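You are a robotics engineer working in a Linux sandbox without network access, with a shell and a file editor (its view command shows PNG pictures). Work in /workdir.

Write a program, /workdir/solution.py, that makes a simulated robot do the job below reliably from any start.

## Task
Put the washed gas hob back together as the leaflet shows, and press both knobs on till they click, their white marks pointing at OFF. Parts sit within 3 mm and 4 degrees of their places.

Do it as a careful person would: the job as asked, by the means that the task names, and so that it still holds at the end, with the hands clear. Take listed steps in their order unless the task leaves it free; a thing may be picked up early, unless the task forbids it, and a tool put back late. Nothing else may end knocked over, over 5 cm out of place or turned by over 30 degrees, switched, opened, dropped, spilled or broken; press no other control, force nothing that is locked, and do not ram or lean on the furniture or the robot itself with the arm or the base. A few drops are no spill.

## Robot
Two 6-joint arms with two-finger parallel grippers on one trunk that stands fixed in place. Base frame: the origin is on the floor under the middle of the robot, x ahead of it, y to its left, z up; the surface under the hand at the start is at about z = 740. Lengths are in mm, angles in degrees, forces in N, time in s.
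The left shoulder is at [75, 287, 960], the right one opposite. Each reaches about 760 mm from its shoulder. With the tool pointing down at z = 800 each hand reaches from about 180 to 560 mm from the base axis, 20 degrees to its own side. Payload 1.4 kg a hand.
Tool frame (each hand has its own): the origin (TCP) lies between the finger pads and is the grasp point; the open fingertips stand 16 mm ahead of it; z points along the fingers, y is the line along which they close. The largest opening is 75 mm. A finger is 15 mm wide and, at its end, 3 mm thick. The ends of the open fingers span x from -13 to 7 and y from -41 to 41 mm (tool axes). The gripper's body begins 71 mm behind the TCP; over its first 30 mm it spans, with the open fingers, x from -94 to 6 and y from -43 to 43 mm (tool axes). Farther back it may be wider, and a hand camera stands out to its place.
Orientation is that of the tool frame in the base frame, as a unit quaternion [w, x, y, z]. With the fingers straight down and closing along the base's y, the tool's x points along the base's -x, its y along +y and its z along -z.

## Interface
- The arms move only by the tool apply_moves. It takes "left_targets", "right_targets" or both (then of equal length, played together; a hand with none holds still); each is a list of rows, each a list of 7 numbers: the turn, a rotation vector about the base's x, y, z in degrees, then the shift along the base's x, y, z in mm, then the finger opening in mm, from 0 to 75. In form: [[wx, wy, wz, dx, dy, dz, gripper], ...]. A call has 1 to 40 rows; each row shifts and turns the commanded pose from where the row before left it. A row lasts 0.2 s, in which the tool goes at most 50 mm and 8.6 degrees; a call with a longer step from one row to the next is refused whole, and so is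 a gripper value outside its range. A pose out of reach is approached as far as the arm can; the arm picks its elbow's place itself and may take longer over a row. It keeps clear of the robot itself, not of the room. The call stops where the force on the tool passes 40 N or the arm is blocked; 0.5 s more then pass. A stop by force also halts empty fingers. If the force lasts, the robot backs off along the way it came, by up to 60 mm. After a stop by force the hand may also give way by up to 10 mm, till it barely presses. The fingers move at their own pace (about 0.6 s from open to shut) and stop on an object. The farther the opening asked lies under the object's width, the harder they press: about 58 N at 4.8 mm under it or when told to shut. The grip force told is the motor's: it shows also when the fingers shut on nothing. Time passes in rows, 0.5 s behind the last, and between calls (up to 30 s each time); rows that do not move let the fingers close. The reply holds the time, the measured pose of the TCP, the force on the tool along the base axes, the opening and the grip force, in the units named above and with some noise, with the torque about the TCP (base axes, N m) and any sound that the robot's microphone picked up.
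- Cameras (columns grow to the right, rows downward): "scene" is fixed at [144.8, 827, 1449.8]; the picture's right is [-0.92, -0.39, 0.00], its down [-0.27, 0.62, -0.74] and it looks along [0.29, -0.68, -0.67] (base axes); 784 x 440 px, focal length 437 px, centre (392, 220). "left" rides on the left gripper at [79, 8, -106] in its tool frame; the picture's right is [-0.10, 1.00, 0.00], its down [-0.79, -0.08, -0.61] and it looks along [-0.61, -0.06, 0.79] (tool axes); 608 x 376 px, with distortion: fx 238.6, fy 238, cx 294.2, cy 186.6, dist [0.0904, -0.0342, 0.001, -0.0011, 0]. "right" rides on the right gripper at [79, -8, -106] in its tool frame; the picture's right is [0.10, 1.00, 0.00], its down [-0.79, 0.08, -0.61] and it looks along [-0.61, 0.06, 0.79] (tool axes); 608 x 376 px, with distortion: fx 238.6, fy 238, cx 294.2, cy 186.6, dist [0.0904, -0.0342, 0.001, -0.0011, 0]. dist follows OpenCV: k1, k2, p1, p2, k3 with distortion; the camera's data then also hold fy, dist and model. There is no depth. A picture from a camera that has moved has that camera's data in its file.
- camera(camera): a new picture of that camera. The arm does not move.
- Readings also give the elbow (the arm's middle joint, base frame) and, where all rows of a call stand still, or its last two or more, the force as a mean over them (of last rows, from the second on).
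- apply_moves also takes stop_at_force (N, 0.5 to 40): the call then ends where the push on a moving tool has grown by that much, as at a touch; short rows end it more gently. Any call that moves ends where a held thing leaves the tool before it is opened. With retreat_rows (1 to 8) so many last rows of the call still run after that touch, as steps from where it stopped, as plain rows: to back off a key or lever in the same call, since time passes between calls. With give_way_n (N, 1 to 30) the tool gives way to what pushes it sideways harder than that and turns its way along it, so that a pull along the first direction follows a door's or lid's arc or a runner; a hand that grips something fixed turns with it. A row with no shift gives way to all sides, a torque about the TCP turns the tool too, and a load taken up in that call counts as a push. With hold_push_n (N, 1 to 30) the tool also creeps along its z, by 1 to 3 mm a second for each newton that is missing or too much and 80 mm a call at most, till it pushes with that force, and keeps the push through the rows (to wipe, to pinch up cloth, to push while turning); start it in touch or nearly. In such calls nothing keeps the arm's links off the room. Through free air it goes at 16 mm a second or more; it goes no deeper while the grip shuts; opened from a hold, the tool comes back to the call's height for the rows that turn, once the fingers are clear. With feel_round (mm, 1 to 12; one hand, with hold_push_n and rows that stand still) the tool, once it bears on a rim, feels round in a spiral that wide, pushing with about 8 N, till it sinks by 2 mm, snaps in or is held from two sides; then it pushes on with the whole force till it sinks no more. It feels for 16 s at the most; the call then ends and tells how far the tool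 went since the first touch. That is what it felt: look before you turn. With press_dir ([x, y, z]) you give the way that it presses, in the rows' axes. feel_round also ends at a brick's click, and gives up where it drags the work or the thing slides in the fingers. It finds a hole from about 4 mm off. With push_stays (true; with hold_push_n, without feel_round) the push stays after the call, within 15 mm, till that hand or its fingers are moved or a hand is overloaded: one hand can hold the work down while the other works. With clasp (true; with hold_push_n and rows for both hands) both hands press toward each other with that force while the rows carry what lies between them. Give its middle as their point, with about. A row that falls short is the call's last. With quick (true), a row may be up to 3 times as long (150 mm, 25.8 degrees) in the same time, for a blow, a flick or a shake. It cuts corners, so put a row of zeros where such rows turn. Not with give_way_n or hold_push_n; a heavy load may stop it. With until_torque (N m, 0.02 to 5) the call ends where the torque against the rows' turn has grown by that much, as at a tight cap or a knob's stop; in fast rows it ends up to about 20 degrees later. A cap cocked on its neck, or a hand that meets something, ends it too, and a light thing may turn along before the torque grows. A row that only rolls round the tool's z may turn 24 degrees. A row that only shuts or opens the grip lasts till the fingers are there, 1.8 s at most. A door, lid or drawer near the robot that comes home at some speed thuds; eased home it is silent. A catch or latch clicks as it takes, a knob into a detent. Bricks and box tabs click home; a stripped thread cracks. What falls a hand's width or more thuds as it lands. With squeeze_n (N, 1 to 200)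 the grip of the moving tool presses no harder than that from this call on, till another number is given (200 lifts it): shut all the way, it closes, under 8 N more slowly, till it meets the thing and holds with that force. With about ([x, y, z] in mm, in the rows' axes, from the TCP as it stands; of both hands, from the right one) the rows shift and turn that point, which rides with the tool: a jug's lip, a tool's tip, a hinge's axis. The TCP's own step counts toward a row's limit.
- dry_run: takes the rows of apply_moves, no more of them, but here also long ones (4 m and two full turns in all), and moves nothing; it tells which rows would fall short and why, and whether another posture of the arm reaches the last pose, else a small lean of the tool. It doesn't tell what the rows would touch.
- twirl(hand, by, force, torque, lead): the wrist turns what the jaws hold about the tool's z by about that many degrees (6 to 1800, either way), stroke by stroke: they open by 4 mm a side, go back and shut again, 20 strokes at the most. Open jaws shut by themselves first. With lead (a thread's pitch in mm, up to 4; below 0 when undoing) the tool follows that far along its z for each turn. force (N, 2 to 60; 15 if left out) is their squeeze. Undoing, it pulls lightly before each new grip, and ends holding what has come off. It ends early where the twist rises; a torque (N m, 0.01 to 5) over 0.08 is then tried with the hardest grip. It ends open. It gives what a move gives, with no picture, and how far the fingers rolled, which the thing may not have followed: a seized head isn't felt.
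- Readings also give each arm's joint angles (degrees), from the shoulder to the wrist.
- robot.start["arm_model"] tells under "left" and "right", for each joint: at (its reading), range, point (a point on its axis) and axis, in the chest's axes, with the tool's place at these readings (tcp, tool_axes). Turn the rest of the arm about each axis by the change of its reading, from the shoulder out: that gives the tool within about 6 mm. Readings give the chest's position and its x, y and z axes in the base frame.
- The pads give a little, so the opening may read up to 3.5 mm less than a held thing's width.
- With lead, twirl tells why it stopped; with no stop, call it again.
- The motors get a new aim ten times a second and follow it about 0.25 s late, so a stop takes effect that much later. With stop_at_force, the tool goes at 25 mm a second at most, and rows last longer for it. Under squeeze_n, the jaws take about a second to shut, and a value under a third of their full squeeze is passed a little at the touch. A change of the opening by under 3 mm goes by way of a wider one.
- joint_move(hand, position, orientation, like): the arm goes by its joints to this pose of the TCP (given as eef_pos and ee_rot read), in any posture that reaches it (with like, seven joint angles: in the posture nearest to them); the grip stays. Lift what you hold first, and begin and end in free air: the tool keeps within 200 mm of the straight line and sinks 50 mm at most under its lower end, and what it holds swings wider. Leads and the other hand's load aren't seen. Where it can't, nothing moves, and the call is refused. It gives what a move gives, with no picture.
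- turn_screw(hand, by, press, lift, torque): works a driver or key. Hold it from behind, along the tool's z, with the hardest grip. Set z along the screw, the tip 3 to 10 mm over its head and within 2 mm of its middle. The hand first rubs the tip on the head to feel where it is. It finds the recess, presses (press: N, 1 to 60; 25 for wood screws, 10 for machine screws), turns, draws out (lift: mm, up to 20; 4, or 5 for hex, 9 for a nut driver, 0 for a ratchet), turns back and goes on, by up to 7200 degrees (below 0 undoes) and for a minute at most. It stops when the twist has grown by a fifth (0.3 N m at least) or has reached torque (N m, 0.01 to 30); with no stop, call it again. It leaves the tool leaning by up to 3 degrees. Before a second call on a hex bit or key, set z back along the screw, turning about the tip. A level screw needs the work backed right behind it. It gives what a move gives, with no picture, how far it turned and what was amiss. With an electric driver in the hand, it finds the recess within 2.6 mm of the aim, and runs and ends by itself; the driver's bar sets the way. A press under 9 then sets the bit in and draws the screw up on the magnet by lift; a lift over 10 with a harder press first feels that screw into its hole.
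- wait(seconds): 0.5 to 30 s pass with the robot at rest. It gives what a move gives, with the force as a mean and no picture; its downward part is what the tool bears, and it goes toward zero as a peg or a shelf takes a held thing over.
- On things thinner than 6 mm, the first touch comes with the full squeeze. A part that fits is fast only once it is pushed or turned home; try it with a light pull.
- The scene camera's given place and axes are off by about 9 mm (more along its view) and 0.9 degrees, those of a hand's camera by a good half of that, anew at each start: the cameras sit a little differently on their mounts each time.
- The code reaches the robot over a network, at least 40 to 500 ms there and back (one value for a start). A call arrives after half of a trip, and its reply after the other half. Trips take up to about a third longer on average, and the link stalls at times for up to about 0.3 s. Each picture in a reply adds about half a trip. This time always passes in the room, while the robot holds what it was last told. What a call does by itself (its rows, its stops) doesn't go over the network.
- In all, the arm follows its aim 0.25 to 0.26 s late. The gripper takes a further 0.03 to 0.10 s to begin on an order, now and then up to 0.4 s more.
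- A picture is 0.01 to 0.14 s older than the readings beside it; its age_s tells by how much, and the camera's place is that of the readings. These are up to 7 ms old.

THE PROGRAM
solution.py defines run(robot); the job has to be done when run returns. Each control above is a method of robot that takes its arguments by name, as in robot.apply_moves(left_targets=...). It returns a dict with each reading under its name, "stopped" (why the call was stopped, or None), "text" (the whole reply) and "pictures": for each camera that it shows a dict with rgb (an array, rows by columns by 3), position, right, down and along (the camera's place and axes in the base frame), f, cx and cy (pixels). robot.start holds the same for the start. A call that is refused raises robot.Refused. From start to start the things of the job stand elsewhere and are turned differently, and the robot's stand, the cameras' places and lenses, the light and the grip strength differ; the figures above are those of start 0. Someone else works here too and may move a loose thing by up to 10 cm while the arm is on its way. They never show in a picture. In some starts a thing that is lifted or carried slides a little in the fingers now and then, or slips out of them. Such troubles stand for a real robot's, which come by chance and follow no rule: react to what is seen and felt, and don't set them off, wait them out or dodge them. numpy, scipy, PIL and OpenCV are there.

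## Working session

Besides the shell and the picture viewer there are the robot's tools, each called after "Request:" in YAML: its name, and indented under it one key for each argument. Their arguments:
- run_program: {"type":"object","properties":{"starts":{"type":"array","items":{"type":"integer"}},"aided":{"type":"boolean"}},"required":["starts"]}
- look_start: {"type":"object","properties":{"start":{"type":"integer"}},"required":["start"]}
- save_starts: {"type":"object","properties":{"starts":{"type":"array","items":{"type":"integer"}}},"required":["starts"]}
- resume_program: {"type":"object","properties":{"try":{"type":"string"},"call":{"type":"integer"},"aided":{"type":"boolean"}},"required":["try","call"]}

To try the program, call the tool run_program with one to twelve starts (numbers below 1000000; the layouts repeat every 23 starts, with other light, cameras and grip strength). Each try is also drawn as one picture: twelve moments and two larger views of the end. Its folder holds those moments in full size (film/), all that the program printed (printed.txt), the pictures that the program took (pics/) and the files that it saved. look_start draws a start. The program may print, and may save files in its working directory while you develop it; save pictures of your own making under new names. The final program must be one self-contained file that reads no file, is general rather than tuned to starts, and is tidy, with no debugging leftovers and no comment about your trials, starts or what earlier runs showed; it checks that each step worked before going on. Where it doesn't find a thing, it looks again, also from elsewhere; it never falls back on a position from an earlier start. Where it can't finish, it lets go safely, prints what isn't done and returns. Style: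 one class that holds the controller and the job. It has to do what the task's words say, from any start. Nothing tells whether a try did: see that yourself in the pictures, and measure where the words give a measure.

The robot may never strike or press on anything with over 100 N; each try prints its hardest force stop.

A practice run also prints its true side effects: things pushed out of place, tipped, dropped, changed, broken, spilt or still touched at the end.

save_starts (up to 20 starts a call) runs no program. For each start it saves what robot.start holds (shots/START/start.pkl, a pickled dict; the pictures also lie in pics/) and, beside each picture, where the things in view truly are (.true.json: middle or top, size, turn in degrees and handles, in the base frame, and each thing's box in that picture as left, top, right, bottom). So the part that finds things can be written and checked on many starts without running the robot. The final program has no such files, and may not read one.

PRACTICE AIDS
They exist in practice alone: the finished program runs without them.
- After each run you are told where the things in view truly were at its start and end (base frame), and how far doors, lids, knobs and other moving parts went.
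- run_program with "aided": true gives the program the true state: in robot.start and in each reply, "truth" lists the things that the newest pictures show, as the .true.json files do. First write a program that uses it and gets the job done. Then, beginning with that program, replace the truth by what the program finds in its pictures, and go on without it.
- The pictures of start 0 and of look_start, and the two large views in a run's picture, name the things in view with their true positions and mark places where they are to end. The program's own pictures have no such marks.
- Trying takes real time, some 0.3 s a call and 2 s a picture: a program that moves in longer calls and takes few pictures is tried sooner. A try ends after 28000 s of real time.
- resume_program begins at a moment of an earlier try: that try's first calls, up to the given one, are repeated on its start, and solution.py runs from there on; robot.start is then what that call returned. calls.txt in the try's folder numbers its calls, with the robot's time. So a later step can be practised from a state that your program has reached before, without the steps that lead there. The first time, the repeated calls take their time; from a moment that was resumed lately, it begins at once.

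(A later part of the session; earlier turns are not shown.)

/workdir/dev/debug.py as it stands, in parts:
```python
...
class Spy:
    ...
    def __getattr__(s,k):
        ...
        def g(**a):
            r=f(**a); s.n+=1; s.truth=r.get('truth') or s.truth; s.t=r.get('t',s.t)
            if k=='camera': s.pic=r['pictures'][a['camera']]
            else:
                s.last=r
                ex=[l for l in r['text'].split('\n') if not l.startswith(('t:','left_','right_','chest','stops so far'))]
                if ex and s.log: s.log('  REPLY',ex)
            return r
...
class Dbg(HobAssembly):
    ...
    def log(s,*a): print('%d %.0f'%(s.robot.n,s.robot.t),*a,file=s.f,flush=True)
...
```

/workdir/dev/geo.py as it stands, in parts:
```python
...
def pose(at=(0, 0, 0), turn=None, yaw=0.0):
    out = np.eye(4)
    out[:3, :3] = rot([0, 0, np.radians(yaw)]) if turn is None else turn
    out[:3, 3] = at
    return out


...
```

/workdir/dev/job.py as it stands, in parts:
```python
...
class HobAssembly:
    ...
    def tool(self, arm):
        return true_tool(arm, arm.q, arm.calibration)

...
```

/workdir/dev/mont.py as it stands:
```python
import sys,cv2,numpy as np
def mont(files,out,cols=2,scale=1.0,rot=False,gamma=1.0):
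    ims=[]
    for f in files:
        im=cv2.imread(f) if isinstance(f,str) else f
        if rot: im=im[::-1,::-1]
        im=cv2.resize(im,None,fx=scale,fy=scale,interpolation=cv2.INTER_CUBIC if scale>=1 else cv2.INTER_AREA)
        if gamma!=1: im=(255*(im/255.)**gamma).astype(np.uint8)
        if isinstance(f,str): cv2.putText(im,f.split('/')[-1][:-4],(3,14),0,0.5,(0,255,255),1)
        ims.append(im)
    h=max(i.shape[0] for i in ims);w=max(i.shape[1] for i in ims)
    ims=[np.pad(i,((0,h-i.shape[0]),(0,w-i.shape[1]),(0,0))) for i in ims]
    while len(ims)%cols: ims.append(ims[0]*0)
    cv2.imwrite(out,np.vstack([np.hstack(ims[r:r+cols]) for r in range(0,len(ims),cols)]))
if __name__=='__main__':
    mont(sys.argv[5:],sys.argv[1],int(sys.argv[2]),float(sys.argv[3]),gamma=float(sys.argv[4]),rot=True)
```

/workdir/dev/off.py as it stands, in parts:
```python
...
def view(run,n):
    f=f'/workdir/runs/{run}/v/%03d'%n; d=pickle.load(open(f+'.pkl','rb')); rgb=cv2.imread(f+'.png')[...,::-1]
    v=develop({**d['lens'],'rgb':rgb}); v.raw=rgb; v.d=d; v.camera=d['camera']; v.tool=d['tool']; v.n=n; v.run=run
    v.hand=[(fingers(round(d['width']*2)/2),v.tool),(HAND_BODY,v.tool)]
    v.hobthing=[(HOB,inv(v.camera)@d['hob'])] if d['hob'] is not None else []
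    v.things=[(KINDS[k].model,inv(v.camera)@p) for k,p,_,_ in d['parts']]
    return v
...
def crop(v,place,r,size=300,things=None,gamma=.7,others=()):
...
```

```bash
cd /workdir/runs/015_start3; grep -n "INSTALL\|PLAN\|SEATED\|END\|REPLY" log.txt | cut -c1-170; grep -v "^.* look\|found" log.txt | cut -c1-150 | sed -n 21,52p
```

```text
1:1 3   REPLY ["left joints allow a turn about the tool's z of: [120.0, -140.0]"]
3:2 7   REPLY ["right joints allow a turn about the tool's z of: [140.0, -120.0]"]
5:3 12   REPLY ["left joints allow a turn about the tool's z of: [130.0, -110.0]"]
8:5 17   REPLY ["left joints allow a turn about the tool's z of: [90.0, -140.0]"]
11:7 22   REPLY ["left joints allow a turn about the tool's z of: [140.0, -100.0]"]
14:9 26   REPLY ["left joints allow a turn about the tool's z of: [120.0, -120.0]"]
17:11 30   REPLY ["left joints allow a turn about the tool's z of: [120.0, -120.0]"]
20:13 35   REPLY ["left joints allow a turn about the tool's z of: [120.0, -120.0]"]
23:15 39   REPLY ["left joints allow a turn about the tool's z of: [110.0, -130.0]"]
26:17 44   REPLY ["left joints allow a turn about the tool's z of: [120.0, -140.0]"]
28:18 50   REPLY ["right joints allow a turn about the tool's z of: [110.0, -130.0]"]
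31:20 55   REPLY ["right joints allow a turn about the tool's z of: [140.0, -90.0]"]
34:22 60   REPLY ["right joints allow a turn about the tool's z of: [90.0, -140.0]"]
37:24 63   REPLY ["right joints allow a turn about the tool's z of: [120.0, -120.0]"]
40:26 67   REPLY ["right joints allow a turn about the tool's z of: [120.0, -120.0]"]
43:28 72   REPLY ["right joints allow a turn about the tool's z of: [130.0, -120.0]"]
46:30 76   REPLY ["right joints allow a turn about the tool's z of: [130.0, -110.0]"]
62:31 76 INSTALL drip ring 0
63:31 76 PLAN drip ring left grip (0, 51.4, -15) tilt 11 az 30 -> -5 cost 0.3 final [525.4 100.6 791. ] 0.4s
64:32 110   REPLY ["right joints allow a turn about the tool's z of: [140.0, -120.0]"]
66:33 115   REPLY ["left joints allow a turn about the tool's z of: [130.0, -110.0]"]
70:35 117   REPLY ["left joints allow a turn about the tool's z of: [130.0, -110.0]"]
72:36 119   REPLY ["left joints allow a turn about the tool's z of: [130.0, -110.0]"]
76:38 121   REPLY ["left joints allow a turn about the tool's z of: [130.0, -110.0]"]
78:39 123   REPLY ["left joints allow a turn about the tool's z of: [130.0, -110.0]"]
82:41 130   REPLY ["left joints allow a turn about the tool's z of: [130.0, -110.0]"]
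86:43 132   REPLY ["left joints allow a turn about the tool's z of: [130.0, -110.0]"]
90:45 136   REPLY ["left joints allow a turn about the tool's z of: [130.0, -110.0]"]
92:46 138   REPLY ["left joints allow a turn about the tool's z of: [130.0, -110.0]"]
96:48 140   REPLY ["left joints allow a turn about the tool's z of: [130.0, -110.0]"]
97:49 141   REPLY ["left joints allow a turn about the tool's z of: [130.0, -110.0]"]
99:50 143   REPLY ["left joints allow a turn about the tool's z of: [130.0, -110.0]"]
103:51 143 SEATED drip ring True [0.3 0.3 -0.6 | -0.2 -0.1 -0.0]
104:51 143 INSTALL drip ring 1
105:51 143 PLAN drip ring right grip (0, 51.4, -15) tilt 11 az -20 -> 45 cost 0.4 final [508.7 -84.7 791. ] 0.4s
106:52 151   REPLY ["left joints allow a turn about the tool's z of: [120.0, -140.0]"]
108:53 155   REPLY ["right joints allow a turn about the tool's z of: [100.0, -140.0]"]
112:55 158   REPLY ["right joints allow a turn about the tool's z of: [100.0, -140.0]"]
114:56 160   REPLY ["right joints allow a turn about the tool's z of: [100.0, -140.0]"]
118:58 161   REPLY ["right joints allow a turn about the tool's z of: [100.0, -140.0]"]
120:59 164   REPLY ["right joints allow a turn about the tool's z of: [100.0, -140.0]"]
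124:61 171   REPLY ["right joints allow a turn about the tool's z of: [130.0, -110.0]"]
128:63 173   REPLY ["right joints allow a turn about the tool's z of: [130.0, -110.0]"]
133:65 176   REPLY ["right joints allow a turn about the tool's z of: [130.0, -110.0]"]
138:67 178   REPLY ["right joints allow a turn about the tool's z of: [130.0, -100.0]"]
143:69 181   REPLY ["right joints allow a turn about the tool's z of: [130.0, -110.0]"]
147:71 185   REPLY ["right joints allow a turn about the tool's z of: [130.0, -100.0]"]
149:72 187   REPLY ["right joints allow a turn about the tool's z of: [130.0, -110.0]"]
153:74 188   REPLY ["right joints allow a turn about the tool's z of: [130.0, -110.0]"]
154:75 190   REPLY ["right joints allow a turn about the tool's z of: [130.0, -110.0]"]
156:76 192   REPLY ["right joints allow a turn about the tool's z of: [130.0, -110.0]"]
160:77 192 SEATED drip ring True [1.3 -1.3 -0.6 | -0.2 0.0 -0.0]
161:77 192 INSTALL large burner crown 0
162:77 192 PLAN large burner crown left grip (0, 0, 0) tilt 27 az -70 -> -15 cost 1.6 final [525.4 100.6 801.5] 0.2s
163:78 200   REPLY ["right joints allow a turn about the tool's z of: [140.0, -120.0]"]
165:79 209   REPLY ["left joints allow a turn about the tool's z of: [120.0, -120.0]"]
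166:80 212   REPLY ["left joints allow a turn about the tool's z of: [40.0, -120.0]"]
170:82 214   REPLY ["left joints allow a turn about the tool's z of: [30.0, -20.0]"]
172:83 217   REPLY ["left joints allow a turn about the tool's z of: [20.0, -20.0]"]
176:85 220   REPLY ["left joints allow a turn about the tool's z of: [20.0, -20.0]"]
180:87 222   REPLY ["left joints allow a turn about the tool's z of: [20.0, -20.0]"]
184:89 225   REPLY ["left joints allow a turn about the tool's z of: [20.0, -20.0]"]
188:91 228   REPLY ["left joints allow a turn about the tool's z of: [30.0, -20.0]"]
190:92 230   REPLY ["left joints allow a turn about the tool's z of: [40.0, -30.0]"]
194:94 238   REPLY ["left joints allow a turn about the tool's z of: [130.0, -110.0]"]
198:96 240   REPLY ["left joints allow a turn about the tool's z of: [130.0, -110.0]"]
203:98 243   REPLY ["left joints allow a turn about the tool's z of: [130.0, -110.0]"]
208:100 246   REPLY ["left joints allow a turn about the tool's z of: [130.0, -110.0]"]
212:102 249   REPLY ["left joints allow a turn about the tool's z of: [130.0, -110.0]"]
216:104 251   REPLY ["left joints allow a turn about the tool's z of: [130.0, -110.0]"]
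217:105 252   REPLY ["left joints allow a turn about the tool's z of: [130.0, -110.0]"]
219:106 254   REPLY ["left joints allow a turn about the tool's z of: [130.0, -110.0]"]
223:107 254 SEATED large burner crown True [0.5 -0.1 1.5 | -1.4 -0.2 -0.0]
224:107 254 INSTALL small burner crown 0
225:107 254 PLAN small burner crown right grip (0, 0, 0) tilt 40 az 70 -> 25 cost 3.4 final [508.7 -84.7 801.5] 0.2s
226:108 263   REPLY ["left joints allow a turn about the tool's z of: [120.0, -140.0]"]
228:109 271   REPLY ["right joints allow a turn about the tool's z of: [120.0, -120.0]"]
229:110 275   REPLY ["right joints allow a turn about the tool's z of: [120.0, -120.0]"]
233:112 277   REPLY ["right joints allow a turn about the tool's z of: [120.0, -120.0]"]
235:113 280   REPLY ["right joints allow a turn about the tool's z of: [120.0, -120.0]"]
240:115 283   REPLY ["right joints allow a turn about the tool's z of: [60.0, -120.0]"]
246:117 285   REPLY ["right joints allow a turn about the tool's z of: [120.0, -120.0]"]
251:119 288   REPLY ["right joints allow a turn about the tool's z of: [60.0, -120.0]"]
255:121 291   REPLY ["right joints allow a turn about the tool's z of: [50.0, -60.0]"]
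260:123 294   REPLY ["right joints allow a turn about the tool's z of: [50.0, -60.0]"]
262:124 295   REPLY ["right joints allow a turn about the tool's z of: [50.0, -120.0]"]
264:125 297   REPLY ["right joints allow a turn about the tool's z of: [120.0, -120.0]"]
268:127 306   REPLY ["right joints allow a turn about the tool's z of: [120.0, -120.0]"]
272:129 308   REPLY ["right joints allow a turn about the tool's z of: [120.0, -120.0]"]
276:131 312   REPLY ["right joints allow a turn about the tool's z of: [120.0, -120.0]"]
280:133 315   REPLY ["right joints allow a turn about the tool's z of: [120.0, -120.0]"]
285:135 317   REPLY ["right joints allow a turn about the tool's z of: [120.0, -120.0]"]
289:137 321   REPLY ["right joints allow a turn about the tool's z of: [120.0, -120.0]"]
293:139 324   REPLY ["right joints allow a turn about the tool's z of: [120.0, -120.0]"]
297:141 326   REPLY ["right joints allow a turn about the tool's z of: [120.0, -120.0]"]
302:143 329   REPLY ["right joints allow a turn about the tool's z of: [120.0, -120.0]"]
306:145 333   REPLY ["right joints allow a turn about the tool's z of: [120.0, -120.0]"]
310:147 335   REPLY ["right joints allow a turn about the tool's z of: [120.0, -120.0]"]
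314:149 338   REPLY ["right joints allow a turn about the tool's z of: [120.0, -120.0]"]
318:151 340   REPLY ["right joints allow a turn about the tool's z of: [120.0, -120.0]"]
323:153 343   REPLY ["right joints allow a turn about the tool's z of: [120.0, -120.0]"]
328:155 345   REPLY ["right joints allow a turn about the tool's z of: [120.0, -120.0]"]
333:157 348   REPLY ["right joints allow a turn about the tool's z of: [120.0, -120.0]"]
338:159 351   REPLY ["right joints allow a turn about the tool's z of: [120.0, -120.0]"]
343:161 353   REPLY ["right joints allow a turn about the tool's z of: [120.0, -120.0]"]
347:163 357   REPLY ["right joints allow a turn about the tool's z of: [120.0, -120.0]"]
351:165 359   REPLY ["right joints allow a turn about the tool's z of: [120.0, -120.0]"]
355:167 362   REPLY ["right joints allow a turn about the tool's z of: [120.0, -120.0]"]
359:169 365   REPLY ["right joints allow a turn about the tool's z of: [120.0, -120.0]"]
363:171 368   REPLY ["right joints allow a turn about the tool's z of: [120.0, -120.0]"]
367:173 371   REPLY ["right joints allow a turn about the tool's z of: [120.0, -120.0]"]
371:175 374   REPLY ["right joints allow a turn about the tool's z of: [120.0, -120.0]"]
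376:177 377   REPLY ["right joints allow a turn about the tool's z of: [120.0, -120.0]"]
380:179 381   REPLY ["right joints allow a turn about the tool's z of: [120.0, -120.0]"]
384:181 383   REPLY ["right joints allow a turn about the tool's z of: [120.0, -120.0]"]
386:182 385   REPLY ["right joints allow a turn about the tool's z of: [120.0, -120.0]"]
387:183 386   REPLY ["right joints allow a turn about the tool's z of: [120.0, -120.0]"]
389:184 388   REPLY ["right joints allow a turn about the tool's z of: [120.0, -120.0]"]
391:184 388 PLAN small burner crown right grip (0, 0, 0) tilt 11 az 25 -> 25 cost 1.3 final [508.7 -84.7 801.5] 0.4s
392:185 391   REPLY ["right joints allow a turn about the tool's z of: [120.0, -120.0]"]
397:187 394   REPLY ["right joints allow a turn about the tool's z of: [120.0, -120.0]"]
399:188 396   REPLY ["right joints allow a turn about the tool's z of: [120.0, -120.0]"]
404:190 399   REPLY ["right joints allow a turn about the tool's z of: [120.0, -120.0]"]
409:192 402   REPLY ["right joints allow a turn about the tool's z of: [120.0, -120.0]"]
414:194 406   REPLY ["right joints allow a turn about the tool's z of: [120.0, -120.0]"]
419:196 409   REPLY ["right joints allow a turn about the tool's z of: [120.0, -120.0]"]
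424:198 412   REPLY ["right joints allow a turn about the tool's z of: [120.0, -120.0]"]
426:199 414   REPLY ["right joints allow a turn about the tool's z of: [120.0, -120.0]"]
428:200 416   REPLY ["right joints allow a turn about the tool's z of: [120.0, -120.0]"]
432:202 419   REPLY ["right joints allow a turn about the tool's z of: [120.0, -120.0]"]
436:204 421   REPLY ["right joints allow a turn about the tool's z of: [120.0, -120.0]"]
440:206 424   REPLY ["right joints allow a turn about the tool's z of: [120.0, -120.0]"]
444:208 427   REPLY ["right joints allow a turn about the tool's z of: [120.0, -120.0]"]
448:210 430   REPLY ["right joints allow a turn about the tool's z of: [120.0, -120.0]"]
452:212 433   REPLY ["right joints allow a turn about the tool's z of: [120.0, -120.0]"]
456:214 437   REPLY ["right joints allow a turn about the tool's z of: [120.0, -120.0]"]
460:216 440   REPLY ["right joints allow a turn about the tool's z of: [120.0, -120.0]"]
464:218 443   REPLY ["right joints allow a turn about the tool's z of: [120.0, -120.0]"]
466:219 446   REPLY ["right joints allow a turn about the tool's z of: [120.0, -120.0]"]
470:221 449   REPLY ["right joints allow a turn about the tool's z of: [120.0, -120.0]"]
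474:223 451   REPLY ["right joints allow a turn about the tool's z of: [120.0, -120.0]"]
478:225 454   REPLY ["right joints allow a turn about the tool's z of: [120.0, -120.0]"]
482:227 457   REPLY ["right joints allow a turn about the tool's z of: [120.0, -120.0]"]
486:229 460   REPLY ["right joints allow a turn about the tool's z of: [120.0, -120.0]"]
490:231 463   REPLY ["right joints allow a turn about the tool's z of: [120.0, -120.0]"]
494:233 466   REPLY ["right joints allow a turn about the tool's z of: [120.0, -120.0]"]
498:235 469   REPLY ["right joints allow a turn about the tool's z of: [120.0, -120.0]"]
502:237 472   REPLY ["right joints allow a turn about the tool's z of: [120.0, -120.0]"]
504:238 476   REPLY ["right joints allow a turn about the tool's z of: [120.0, -120.0]"]
508:240 478   REPLY ["right joints allow a turn about the tool's z of: [120.0, -120.0]"]
512:242 481   REPLY ["right joints allow a turn about the tool's z of: [120.0, -120.0]"]
516:244 484   REPLY ["right joints allow a turn about the tool's z of: [120.0, -120.0]"]
520:246 487   REPLY ["right joints allow a turn about the tool's z of: [120.0, -120.0]"]
524:248 490   REPLY ["right joints allow a turn about the tool's z of: [120.0, -120.0]"]
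528:250 493   REPLY ["right joints allow a turn about the tool's z of: [120.0, -120.0]"]
532:252 496   REPLY ["right joints allow a turn about the tool's z of: [120.0, -120.0]"]
536:254 499   REPLY ["right joints allow a turn about the tool's z of: [120.0, -120.0]"]
540:256 502   REPLY ["right joints allow a turn about the tool's z of: [120.0, -120.0]"]
542:257 506   REPLY ["right joints allow a turn about the tool's z of: [120.0, -120.0]"]
546:259 508   REPLY ["right joints allow a turn about the tool's z of: [120.0, -120.0]"]
550:261 511   REPLY ["right joints allow a turn about the tool's z of: [120.0, -120.0]"]
554:263 514   REPLY ["right joints allow a turn about the tool's z of: [120.0, -120.0]"]
558:265 517   REPLY ["right joints allow a turn about the tool's z of: [120.0, -120.0]"]
562:267 520   REPLY ["right joints allow a turn about the tool's z of: [120.0, -120.0]"]
566:269 523   REPLY ["right joints allow a turn about the tool's z of: [120.0, -120.0]"]
570:271 526   REPLY ["right joints allow a turn about the tool's z of: [120.0, -120.0]"]
574:273 530   REPLY ["right joints allow a turn about the tool's z of: [120.0, -120.0]"]
578:275 533   REPLY ["right joints allow a turn about the tool's z of: [120.0, -120.0]"]
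580:276 536   REPLY ["right joints allow a turn about the tool's z of: [120.0, -120.0]"]
584:278 538   REPLY ["right joints allow a turn about the tool's z of: [120.0, -120.0]"]
586:279 539   REPLY ["right joints allow a turn about the tool's z of: [120.0, -120.0]"]
587:280 541   REPLY ["right joints allow a turn about the tool's z of: [120.0, -120.0]"]
589:281 543   REPLY ["right joints allow a turn about the tool's z of: [120.0, -120.0]"]
591:281 543 PLAN small burner crown right grip (0, 0, 0) tilt 20 az -15 -> 25 cost 1.8 final [508.7 -84.7 801.5] 0.3s
592:282 548   REPLY ["right joints allow a turn about the tool's z of: [70.0, -160.0]"]
597:284 552   REPLY ["right joints allow a turn about the tool's z of: [120.0, -120.0]"]
602:285 552 PLAN small burner crown right grip (0, 0, 0) tilt 34 az 30 -> 35 cost 4.2 final [508.7 -84.7 801.5] 0.3s
603:286 557   REPLY ["right joints allow a turn about the tool's z of: [120.0, -110.0]"]
608:288 560   REPLY ["right joints allow a turn about the tool's z of: [120.0, -110.0]"]
610:289 562   REPLY ["right joints allow a turn about the tool's z of: [120.0, -110.0]"]
614:290 562 INSTALL large burner cap 0
615:290 562 PLAN large burner cap left grip (0, 0, 0) tilt 11 az -50 -> -15 cost 2.3 final [525.4 100.6 813.5] 0.3s
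616:291 570   REPLY ["right joints allow a turn about the tool's z of: [140.0, -120.0]"]
618:292 575   REPLY ["left joints allow a turn about the tool's z of: [70.0, -150.0]"]
622:294 578   REPLY ["left joints allow a turn about the tool's z of: [60.0, -150.0]"]
624:295 580   REPLY ["left joints allow a turn about the tool's z of: [60.0, -20.0]"]
628:297 582   REPLY ["left joints allow a turn about the tool's z of: [70.0, -20.0]"]
630:298 584   REPLY ["left joints allow a turn about the tool's z of: [80.0, -150.0]"]
634:300 592   REPLY ["left joints allow a turn about the tool's z of: [130.0, -110.0]"]
638:302 594   REPLY ["left joints allow a turn about the tool's z of: [130.0, -110.0]"]
643:304 597   REPLY ["left joints allow a turn about the tool's z of: [130.0, -110.0]"]
647:306 600   REPLY ["left joints allow a turn about the tool's z of: [130.0, -110.0]"]
652:308 603   REPLY ["left joints allow a turn about the tool's z of: [130.0, -110.0]"]
656:310 606   REPLY ["left joints allow a turn about the tool's z of: [130.0, -110.0]"]
661:312 609   REPLY ["left joints allow a turn about the tool's z of: [130.0, -110.0]"]
665:314 612   REPLY ["left joints allow a turn about the tool's z of: [130.0, -110.0]"]
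667:315 614   REPLY ["left joints allow a turn about the tool's z of: [130.0, -110.0]"]
671:317 616   REPLY ["left joints allow a turn about the tool's z of: [130.0, -110.0]"]
672:318 617   REPLY ["left joints allow a turn about the tool's z of: [130.0, -110.0]"]
674:319 619   REPLY ["left joints allow a turn about the tool's z of: [130.0, -110.0]"]
678:320 619 SEATED large burner cap True [0.7 0.9 -0.1 | -0.6 0.0 -0.0]
679:320 619 INSTALL small burner cap 0
680:320 619 PLAN small burner cap right grip (0, 0, 0) tilt 11 az 60 -> 25 cost 0.6 final [508.7 -84.7 813.5] 0.2s
681:321 627   REPLY ["left joints allow a turn about the tool's z of: [120.0, -140.0]"]
683:322 633   REPLY ["right joints allow a turn about the tool's z of: [150.0, -50.0]"]
687:324 635   REPLY ["right joints allow a turn about the tool's z of: [150.0, -40.0]"]
689:325 637   REPLY ["right joints allow a turn about the tool's z of: [20.0, -40.0]"]
693:327 639   REPLY ["right joints allow a turn about the tool's z of: [20.0, -50.0]"]
695:328 641   REPLY ["right joints allow a turn about the tool's z of: [150.0, -60.0]"]
699:330 649   REPLY ["right joints allow a turn about the tool's z of: [120.0, -120.0]"]
703:332 651   REPLY ["right joints allow a turn about the tool's z of: [120.0, -120.0]"]
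708:334 654   REPLY ["right joints allow a turn about the tool's z of: [120.0, -120.0]"]
712:336 657   REPLY ["right joints allow a turn about the tool's z of: [120.0, -120.0]"]
716:338 660   REPLY ["right joints allow a turn about the tool's z of: [120.0, -120.0]"]
720:340 663   REPLY ["right joints allow a turn about the tool's z of: [120.0, -120.0]"]
725:342 666   REPLY ["right joints allow a turn about the tool's z of: [120.0, -120.0]"]
729:344 669   REPLY ["right joints allow a turn about the tool's z of: [120.0, -120.0]"]
733:346 671   REPLY ["right joints allow a turn about the tool's z of: [120.0, -120.0]"]
734:347 672   REPLY ["right joints allow a turn about the tool's z of: [120.0, -120.0]"]
736:348 675   REPLY ["right joints allow a turn about the tool's z of: [120.0, -120.0]"]
740:349 675 SEATED small burner cap False [0.4 0.1 -0.0 | 0.1 -0.1 0.0]
741:349 675 INSTALL pan support 0
742:349 675 PLAN pan support left grip (-47, 0, 0) tilt 20 az -21 -> -5 cost 1.1 final [525.4 100.6 791. ] 0.0s
743:350 682   REPLY ["right joints allow a turn about the tool's z of: [140.0, -120.0]"]
745:351 688   REPLY ["left joints allow a turn about the tool's z of: [90.0, -150.0]"]
749:353 690   REPLY ["left joints allow a turn about the tool's z of: [90.0, -150.0]"]
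751:354 692   REPLY ["left joints allow a turn about the tool's z of: [90.0, -150.0]"]
756:356 695   REPLY ["left joints allow a turn about the tool's z of: [90.0, -150.0]"]
760:358 697   REPLY ["left joints allow a turn about the tool's z of: [90.0, -150.0]"]
762:359 699   REPLY ["left joints allow a turn about the tool's z of: [90.0, -150.0]"]
766:361 707   REPLY ["left joints allow a turn about the tool's z of: [140.0, -100.0]"]
770:363 710   REPLY ["left joints allow a turn about the tool's z of: [140.0, -100.0]"]
775:365 713   REPLY ["left joints allow a turn about the tool's z of: [140.0, -100.0]"]
779:367 716   REPLY ["left joints allow a turn about the tool's z of: [140.0, -100.0]"]
783:369 720   REPLY ["left joints allow a turn about the tool's z of: [140.0, -100.0]"]
787:371 722   REPLY ["left joints allow a turn about the tool's z of: [140.0, -100.0]"]
788:372 723   REPLY ["left joints allow a turn about the tool's z of: [140.0, -100.0]"]
790:373 726   REPLY ["left joints allow a turn about the tool's z of: [140.0, -100.0]"]
794:374 726 SEATED pan support True [0.8 -0.0 -0.5 | 0.0 0.0 -0.0]
795:374 726 INSTALL pan support 1
796:374 726 PLAN pan support right grip (-47, 0, 0) tilt 11 az -31 -> -5 cost 0.5 final [508.7 -84.7 791. ] 0.0s
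797:375 733   REPLY ["left joints allow a turn about the tool's z of: [120.0, -140.0]"]
799:376 738   REPLY ["right joints allow a turn about the tool's z of: [90.0, -150.0]"]
803:378 740   REPLY ["right joints allow a turn about the tool's z of: [90.0, -150.0]"]
805:379 742   REPLY ["right joints allow a turn about the tool's z of: [90.0, -150.0]"]
809:381 744   REPLY ["right joints allow a turn about the tool's z of: [90.0, -150.0]"]
811:382 746   REPLY ["right joints allow a turn about the tool's z of: [90.0, -150.0]"]
815:384 754   REPLY ["right joints allow a turn about the tool's z of: [80.0, -150.0]"]
819:386 757   REPLY ["right joints allow a turn about the tool's z of: [80.0, -150.0]"]
823:388 760   REPLY ["right joints allow a turn about the tool's z of: [80.0, -150.0]"]
827:390 763   REPLY ["right joints allow a turn about the tool's z of: [80.0, -150.0]"]
832:392 766   REPLY ["right joints allow a turn about the tool's z of: [80.0, -150.0]"]
836:394 770   REPLY ["right joints allow a turn about the tool's z of: [80.0, -150.0]"]
841:396 773   REPLY ["right joints allow a turn about the tool's z of: [80.0, -150.0]"]
845:398 776   REPLY ["right joints allow a turn about the tool's z of: [80.0, -150.0]"]
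849:400 780   REPLY ["right joints allow a turn about the tool's z of: [80.0, -150.0]"]
851:401 783   REPLY ["right joints allow a turn about the tool's z of: [80.0, -150.0]"]
855:403 785   REPLY ["right joints allow a turn about the tool's z of: [80.0, -150.0]"]
856:404 786   REPLY ["right joints allow a turn about the tool's z of: [80.0, -150.0]"]
858:405 789   REPLY ["right joints allow a turn about the tool's z of: [80.0, -150.0]"]
862:406 789 SEATED pan support True [-0.3 0.8 -0.3 | -0.1 -0.1 -0.0]
863:406 789 INSTALL knob bezel 0
864:406 789 PLAN knob bezel left grip (0, 0, 0) tilt 11 az -50 -> -5 cost 0.6 final [403.9 111.6 791. ] 0.4s
865:407 796   REPLY ["right joints allow a turn about the tool's z of: [140.0, -120.0]"]
867:408 803   REPLY ["left joints allow a turn about the tool's z of: [120.0, -120.0]"]
872:410 806   REPLY ["left joints allow a turn about the tool's z of: [90.0, -120.0]"]
874:411 808   REPLY ["left joints allow a turn about the tool's z of: [120.0, -120.0]"]
879:413 810   REPLY ["left joints allow a turn about the tool's z of: [120.0, -120.0]"]
883:415 812   REPLY ["left joints allow a turn about the tool's z of: [120.0, -120.0]"]
885:416 814   REPLY ["left joints allow a turn about the tool's z of: [120.0, -120.0]"]
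889:418 821   REPLY ["left joints allow a turn about the tool's z of: [140.0, -90.0]"]
893:420 824   REPLY ["left joints allow a turn about the tool's z of: [150.0, -90.0]"]
898:422 826   REPLY ["left joints allow a turn about the tool's z of: [140.0, -90.0]"]
903:424 829   REPLY ["left joints allow a turn about the tool's z of: [140.0, -90.0]"]
908:426 832   REPLY ["left joints allow a turn about the tool's z of: [140.0, -90.0]"]
913:428 834   REPLY ["left joints allow a turn about the tool's z of: [140.0, -90.0]"]
917:430 838   REPLY ["left joints allow a turn about the tool's z of: [140.0, -90.0]"]
921:432 839   REPLY ["left joints allow a turn about the tool's z of: [140.0, -90.0]"]
922:433 840   REPLY ["left joints allow a turn about the tool's z of: [140.0, -90.0]"]
924:434 843   REPLY ["left joints allow a turn about the tool's z of: [140.0, -90.0]"]
928:435 843 SEATED knob bezel True [0.0 0.0 -0.7 | -0.4 -0.4 -0.0]
929:435 843 INSTALL knob bezel 1
930:435 843 PLAN knob bezel right grip (0, 0, 0) tilt 27 az 60 -> 25 cost 1.0 final [387.2 -73.7 791. ] 0.3s
931:436 850   REPLY ["left joints allow a turn about the tool's z of: [120.0, -140.0]"]
933:437 856   REPLY ["right joints allow a turn about the tool's z of: [140.0, -110.0]"]
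937:439 859   REPLY ["right joints allow a turn about the tool's z of: [140.0, -110.0]"]
939:440 861   REPLY ["right joints allow a turn about the tool's z of: [140.0, -110.0]"]
943:442 863   REPLY ["right joints allow a turn about the tool's z of: [140.0, -110.0]"]
945:443 865   REPLY ["right joints allow a turn about the tool's z of: [140.0, -110.0]"]
949:445 871   REPLY ["right joints allow a turn about the tool's z of: [110.0, -130.0]"]
953:447 873   REPLY ["right joints allow a turn about the tool's z of: [110.0, -130.0]"]
958:449 876   REPLY ["right joints allow a turn about the tool's z of: [110.0, -130.0]"]
962:451 880   REPLY ["right joints allow a turn about the tool's z of: [110.0, -130.0]"]
966:453 881   REPLY ["right joints allow a turn about the tool's z of: [110.0, -130.0]"]
967:454 882   REPLY ["right joints allow a turn about the tool's z of: [110.0, -130.0]"]
969:455 885   REPLY ["right joints allow a turn about the tool's z of: [110.0, -130.0]"]
973:456 885 SEATED knob bezel True [0.4 0.8 -0.2 | 0.3 -0.2 -0.0]
974:456 885 INSTALL hob knob 0
975:456 885 END real 789s
18 50   REPLY ["right joints allow a turn about the tool's z of: [110.0, -130.0]"]
18 50   cross right [385.4 -78.8 971.2] err [-0.7 -0.9  0. ]
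20 55   REPLY ["right joints allow a turn about the tool's z of: [140.0, -90.0]"]
20 55   cross right [442.4 -60.8 926.5] err [-0.6 -0.1  1.3]
22 60   REPLY ["right joints allow a turn about the tool's z of: [90.0, -140.0]"]
22 60   cross right [404.1 -65.7 890.4] err [ 1.3 -2.5 -1.5]
24 63   REPLY ["right joints allow a turn about the tool's z of: [120.0, -120.0]"]
24 63   cross right [406.  -47.5 925.7] err [-1.2 -1.5  0.7]
26 67   REPLY ["right joints allow a turn about the tool's z of: [120.0, -120.0]"]
26 67   cross right [ 244.  -110.8  924.8] err [ 2.8 -0.3 -0. ]
28 72   REPLY ["right joints allow a turn about the tool's z of: [130.0, -120.0]"]
28 72   cross right [ 255.9 -311.4  928.8] err [ 0.4 -1.2  0.4]
30 76   REPLY ["right joints allow a turn about the tool's z of: [130.0, -110.0]"]
30 76   cross right [ 435.3 -331.2  917.3] err [-0.5 -0.6 -0.9]
31 76 collect 34.6s missing []
31 76 INSTALL drip ring 0
31 76 PLAN drip ring left grip (0, 51.4, -15) tilt 11 az 30 -> -5 cost 0.3 final [525.4 100.6 791. ] 0.4s
32 110   REPLY ["right joints allow a turn about the tool's z of: [140.0, -120.0]"]
32 110   cross right [ 220.  -374.4 1020. ] err [ 0.7 -1.6  0.4]
33 115   REPLY ["left joints allow a turn about the tool's z of: [130.0, -110.0]"]
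33 115   cross left [403.6 410.8 800.3] err [-0.5  1.3  0.6]
34 115   examine drip ring q 0.76 share 0.76 n 237 [-0.2 -0.0 0.8 | -0.2 -0.2 -0.0]
35 117   REPLY ["left joints allow a turn about the tool's z of: [130.0, -110.0]"]
35 117   drive [  0.3  -0.9 -17.8] err [-2.2 -1.6  0.1] bias [-0.1  0.  -0.  -0.4  0.   0. ]
36 119   REPLY ["left joints allow a turn about the tool's z of: [130.0, -110.0]"]
36 119   drive [  2.5   0.6 -20.6] err [1.  1.7 0.3] bias [-0.1  0.   0.  -0.2  0.   0. ]
37 119   examine drip ring q 0.78 share 0.78 n 226 [-0.4 0.8 0.0 | 0.1 -0.1 0.0]
38 121   REPLY ["left joints allow a turn about the tool's z of: [130.0, -110.0]"]
38 121   fingers 0 2.7 moved [ 0.2 -0.3 -0.5]
39 123   REPLY ["left joints allow a turn about the tool's z of: [130.0, -110.0]"]
39 123   drive [-0.2  0.7 25. ] err [-2.7 -2.9 -4.6] bias [-0.1 -0.4 -0.1 -0.2  0.   0. ]
40 123   load q 0.72 0.73 [0.5 0.3 2.5 | -2.2 -0.9 0.0] 
```

View /workdir/runs/015_start3/film.png

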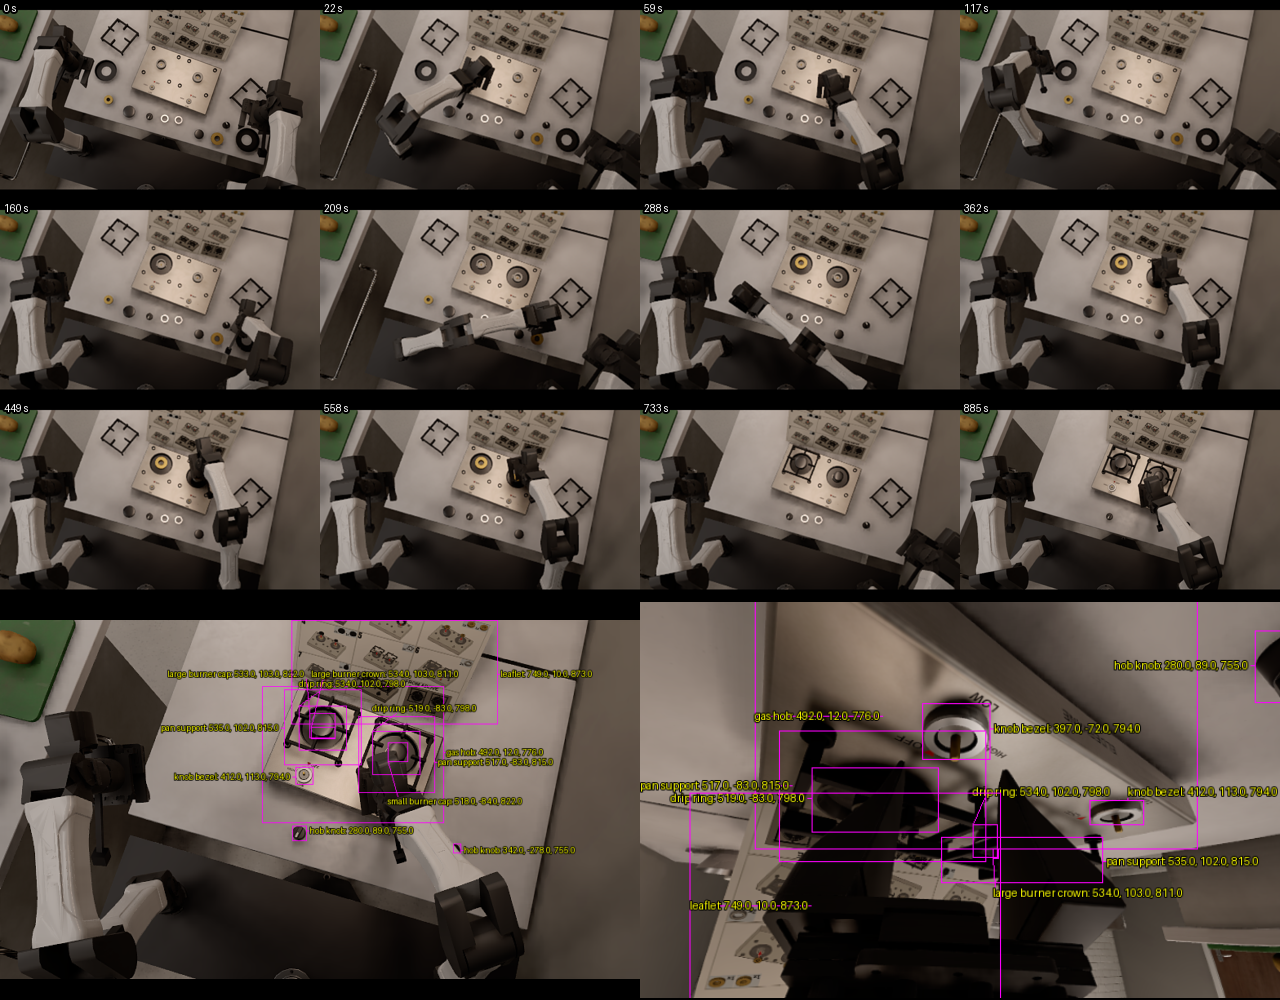

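```bash
cd /workdir; sed -i "s/'chest','stops so far'))/'chest','stops so far','left joints','right joints'))/" dev/debug.py
cat > dev/lg <<'E'
#!/bin/bash
# lg RUN from to [exclude-regex]
awk -v a=$2 -v b=$3 '$1>=a && $1<=b' /workdir/runs/$1*/log.txt | grep -v "joints allow" | grep -Ev "${4:-^xxxx}" | sed -E 's/^([0-9]+) [0-9]+ +/\1 /; s/ +/ /g; s/\[ /[/g; s/ \]/]/g; s/-0\.0 /0 /g; s/0\.0 /0 /g' | cut -c1-${W:-130}
E
chmod +x dev/lg; dev/lg 015 123 150 "drive|cross"; dev/lg 015 181 200 "drive|cross"
cat > /tmp/v.py <<'E'
import sys; sys.path.insert(0,'/workdir/dev')
from off import *
run=sys.argv[1]; ims=[]
for n in map(int,sys.argv[3:]):
    v=view(run,n); k=int(sys.argv[2]); i=[j for j,p in enumerate(v.d['parts']) if p[0]==k]; i=min(i,key=lambda j:np.linalg.norm(v.things[j][1][:3,3]-v.tool[:3,3]))
    m,p=v.things[i]; r=KINDS[k].radius*1.5
    ims.append(np.vstack([crop(v,p@pose((0,0,KINDS[k].height/2)),r,260),crop(v,p@pose((0,0,KINDS[k].height/2)),r,260,[(m,p)],others=v.hand)]))
cv2.imwrite('/tmp/p.png',np.hstack(ims))
E
```

```text
124 fingers 0 42.1 moved [-0.3 -0.1 -0.2]
126 look 50 right hob 0.00 0 innov [0 0 0 | 0 0 0.0]
126 load q 0.56 0.57 [0.1 0 0.2 | 0.4 -0.3 0.0] 
128 look 51 right hob 0.83 271 innov [-0.4 0.7 0.5 | -0.1 0 -0.0]
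128 load q 0.64 0.68 [-0.1 0 0 | 0.3 -0.1 0.0] off [-2.4 0 34.3 | 0.5 0 0.0]
130 look 52 right hob 0.82 268 innov [-0.7 0.4 -0.5 | -0.1 0 -0.0]
130 load q 0.65 0.66 [0 0 0.1 | 0.2 0 0.0] off [0.7 3.6 23.1 | 1.9 -0.4 -0.1]
132 look 53 right hob 0.84 258 innov [0.1 0.2 0 | 0 0 -0.0]
132 load q 0.53 0.65 [0.2 0.7 0.2 | 2.4 -0.6 -0.0] off [1.2 4.5 20.1 | 3.8 -1.0 0.0]
134 look 54 right hob 0.82 249 innov [0.2 0.9 -0.3 | -0.1 0 -0.1]
134 load q 0.61 0.58 [-0.1 -0.1 0 | -0.1 0 -0.0] off [1.4 1.6 20.4 | 1.1 -0.3 -0.3]
134 trim [0.9 1.4] None
136 look 55 right hob 0.83 253 innov [0.1 -0.4 0.4 | 0.1 0 -0.0]
136 load q 0.60 0.57 [0 0 0 | 0 0 0.0] off [1.3 3.6 20.7 | 1.5 -0.2 -0.1]
137 press [-3.5 -0.8 -26.3] err [1.7 0.3 10.2] bias [-0.1 -0.1 0.4 -1.2 -0. 0.] F [-2.7 -1.9 7.4]
138 look 56 right hob 0.84 230 innov [-0.3 -0.4 -1.0 | 0 -0.1 0.1]
138 load q 0.64 0.70 [-0.4 -0.6 0.1 | -1.3 0.7 0.0] off [-0.1 0.5 5.6 | -0.8 1.0 -0.1]
140 look 57 right hob 0.83 254 innov [0.4 -1.1 1.0 | 0.1 0 0.2]
140 load q 0.51 0.51 [0.1 0 -0.1 | 0.3 -0.2 0.0] off [1.0 -1.5 20.9 | -0.4 0 -0.3]
142 look 58 right hob 0.81 254 innov [-0.3 1.0 -0.5 | -0.1 0 -0.1]
142 load q 0.55 0.54 [0.1 0.1 0.1 | 0.1 -0.1 0.0] off [1.7 2.1 19.9 | 1.4 -0.6 -0.2]
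142 trim [0.2 1.2] None
144 look 59 right hob 0.84 258 innov [0.4 -0.5 0.6 | 0.1 0 -0.0]
144 load q 0.50 0.54 [0 0.1 0 | 0.1 -0.1 -0.0] off [1.1 3.3 20 | 1.8 -0.6 0.1]
145 press [-2.9 -1.6 -25.5] err [0.5 0.4 10.7] bias [-0.1 -0.4 0.2 -1.1 -0.1 0.] F [-3. -2.1 6.5]
146 look 60 right hob 0.83 226 innov [-0.5 0 -0.8 | 0 0 0.0]
146 load q 0.69 0.73 [-0.1 0 0 | -0.2 -0.2 -0.0] off [-0.1 0.3 6.0 | 0.5 -0.3 0.0]
148 look 61 right hob 0.82 247 innov [0.6 0.1 1.0 | 0 0 0.0]
148 load q 0.47 0.47 [0 -0.1 -0.1 | 0 -0.1 -0.0] off [-1.3 -4.2 21.7 | -0.6 0.1 -0.0]
150 look 62 right hob 0.82 263 innov [0 0.2 -0.6 | 0 0 -0.0]
150 load q 0.69 0.73 [0 0.1 0.1 | 0 0.3 -0.0] off [2.3 6.3 25.0 | 1.9 -0.5 -0.0]
183 fingers 58 58.1 moved [0.1 0. 0.1]
184 PLAN small burner crown right grip (0, 0, 0) tilt 11 az 25 -> 25 cost 1.3 final [508.7 -84.7 801.5] 0.4s
186 look 78 right hob 0.87 414 innov [1.6 -2.0 0.2 | 0.1 0 0.2]
186 examine small burner crown q 0.34 share 0.34 n 25 [1.1 2.0 -0.1 | 0 0 -0.0]
186 examine small burner crown q 0.37 share 0.37 n 29 [-0.4 -1.4 -0.2 | 0 0 0.0]
189 look 79 right hob 0.85 299 innov [0.1 2.6 -0.2 | -0.1 0 -0.3]
189 examine small burner crown q 0.40 share 0.40 n 31 [-0.2 -0.5 -0.3 | -0.1 0 0.0]
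189 examine small burner crown q 0.42 share 0.42 n 34 [-0.2 -0.3 -0.3 | -0.1 0 -0.0]
191 look 80 right hob 0.28 101 innov [-0.1 -0.2 0.1 | 0 0 0.0]
191 examine small burner crown q 0.36 share 0.36 n 31 [-2.3 -0.9 -0.1 | 0 0 0.0]
191 examine small burner crown q 0.32 share 0.32 n 30 [-0.5 -0.1 -0.2 | 0 0 0.0]
193 look 81 right hob 0.83 263 innov [-0.1 -0.3 -0.2 | 0.1 0 0.0]
193 examine small burner crown q 0.41 share 0.41 n 31 [0.5 0.4 -0.2 | 0 0 -0.0]
193 examine small burner crown q 0.33 share 0.33 n 29 [0.2 0.6 -0.1 | 0 0 -0.0]
195 look 82 right hob 0.83 252 innov [-0.3 -0.5 0 | 0 0 0.1]
195 examine small burner crown q 0.44 share 0.44 n 35 [0.1 0.3 -0.2 | 0 0 -0.0]
195 examine small burner crown q 0.31 share 0.31 n 30 [0 0 0.1 | 0 0 0.0]
197 look 83 right hob 0.80 251 innov [0.2 1.2 -0.4 | -0.1 0 -0.1]
197 examine small burner crown q 0.42 share 0.42 n 34 [0.3 -0.3 0 | 0 0 -0.0]
197 examine small burner crown q 0.35 share 0.35 n 28 [-0.4 0.2 -0.1 | 0 0 0.0]
199 fingers 0 41.7 moved [-1.2 1.6 -0.]
```

```bash
cd /workdir; python3 /tmp/v.py 015_start3 2 49 53 56 78 83; grep -v "joints allow" runs/015_start3/log.txt | grep -A1 "press" | grep -v "^--" > /dev/null; dev/lg 015 40 456 | grep -E -A2 "press" | grep -E "press|load" | sed -E 's/bias \[[^]]*\]//; s/\[[^]]*\] off/off/' | grep -v "^\(1[3-9]\|2[0-9]\)[0-9] " | cut -c1-100
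```

```text
45 press [-3.2 0.8 -25.1] err [1. 0.4 1.9]  F [-0.2 -1.2 0.1]
46 press [0.1 -0. -11.7] err [0.8 0.1 5.1]  F [-1.5 1.1 0.8]
47 load q 0.49 0.50 off [1.0 0.9 -0.1 | -0.1 0 -0.0]
71 press [-1.9 -1.9 -21.4] err [1.3 1.5 1.9]  F [0.7 0. 0.9]
72 press [0.6 -0.6 -12.1] err [1. 1.6 5.4]  F [-0.9 -0.8 1.8]
73 load q 0.48 0.47 off [1.7 -1.1 0.1 | -0.2 0.4 0.3]
102 press [-2.9 1.1 -23.5] err [0.7 -0.3 5.9]  F [0. -0.2 2.1]
103 load q 0.75 0.71 off [0.4 0.6 1.0 | -0.7 0 0.0]
314 press [-1. 1.6 -16.8] err [0.7 -0.6 7.3]  F [5.9 -2.5 3.9]
315 press [-0.1 0.2 -7.5] err [-0.3 -0.1 7.4]  F [1.6 -0.8 2.]
316 load q 0.87 0.88 off [0.9 -0.1 2.4 | -0.9 -0.4 0.0]
344 press [-2. -1. -20.3] err [2.2 1.4 5.7]  F [1.8 1.9 2.6]
345 load q 0.00 0.55 off [-0.1 -0.8 -3.8 | 5.5 -1.4 -0.1]
369 press [-0.7 1. -14.9] err [1.3 -1.2 4.6]  F [-0.5 -0.3 0.2]
370 load q 0.71 0.70 off [0.6 -0.3 -0.2 | -0.1 0.1 -0.1]
401 press [-1.8 0.1 -15.9] err [1.4 -1. 4.8]  F [0.6 -0.2 0.3]
402 load q 0.67 0.66 off [-0.6 1.2 0 | 0 -0.1 0.1]
430 press [-3. 1.3 -18.7] err [0.9 -0.1 4.9]  F [-1.5 1.4 3.1]
431 load q 0.80 0.72 off [-0.4 0.7 -0.3 | 0.3 0.2 0.0]
451 press [-2.4 -2.7 -20.] err [1.4 1.9 5.]  F [0.2 -0.7 5.5]
452 load q 0.66 0.66 off [0.6 1.5 -0.4 | -0.3 0 0.2]
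```

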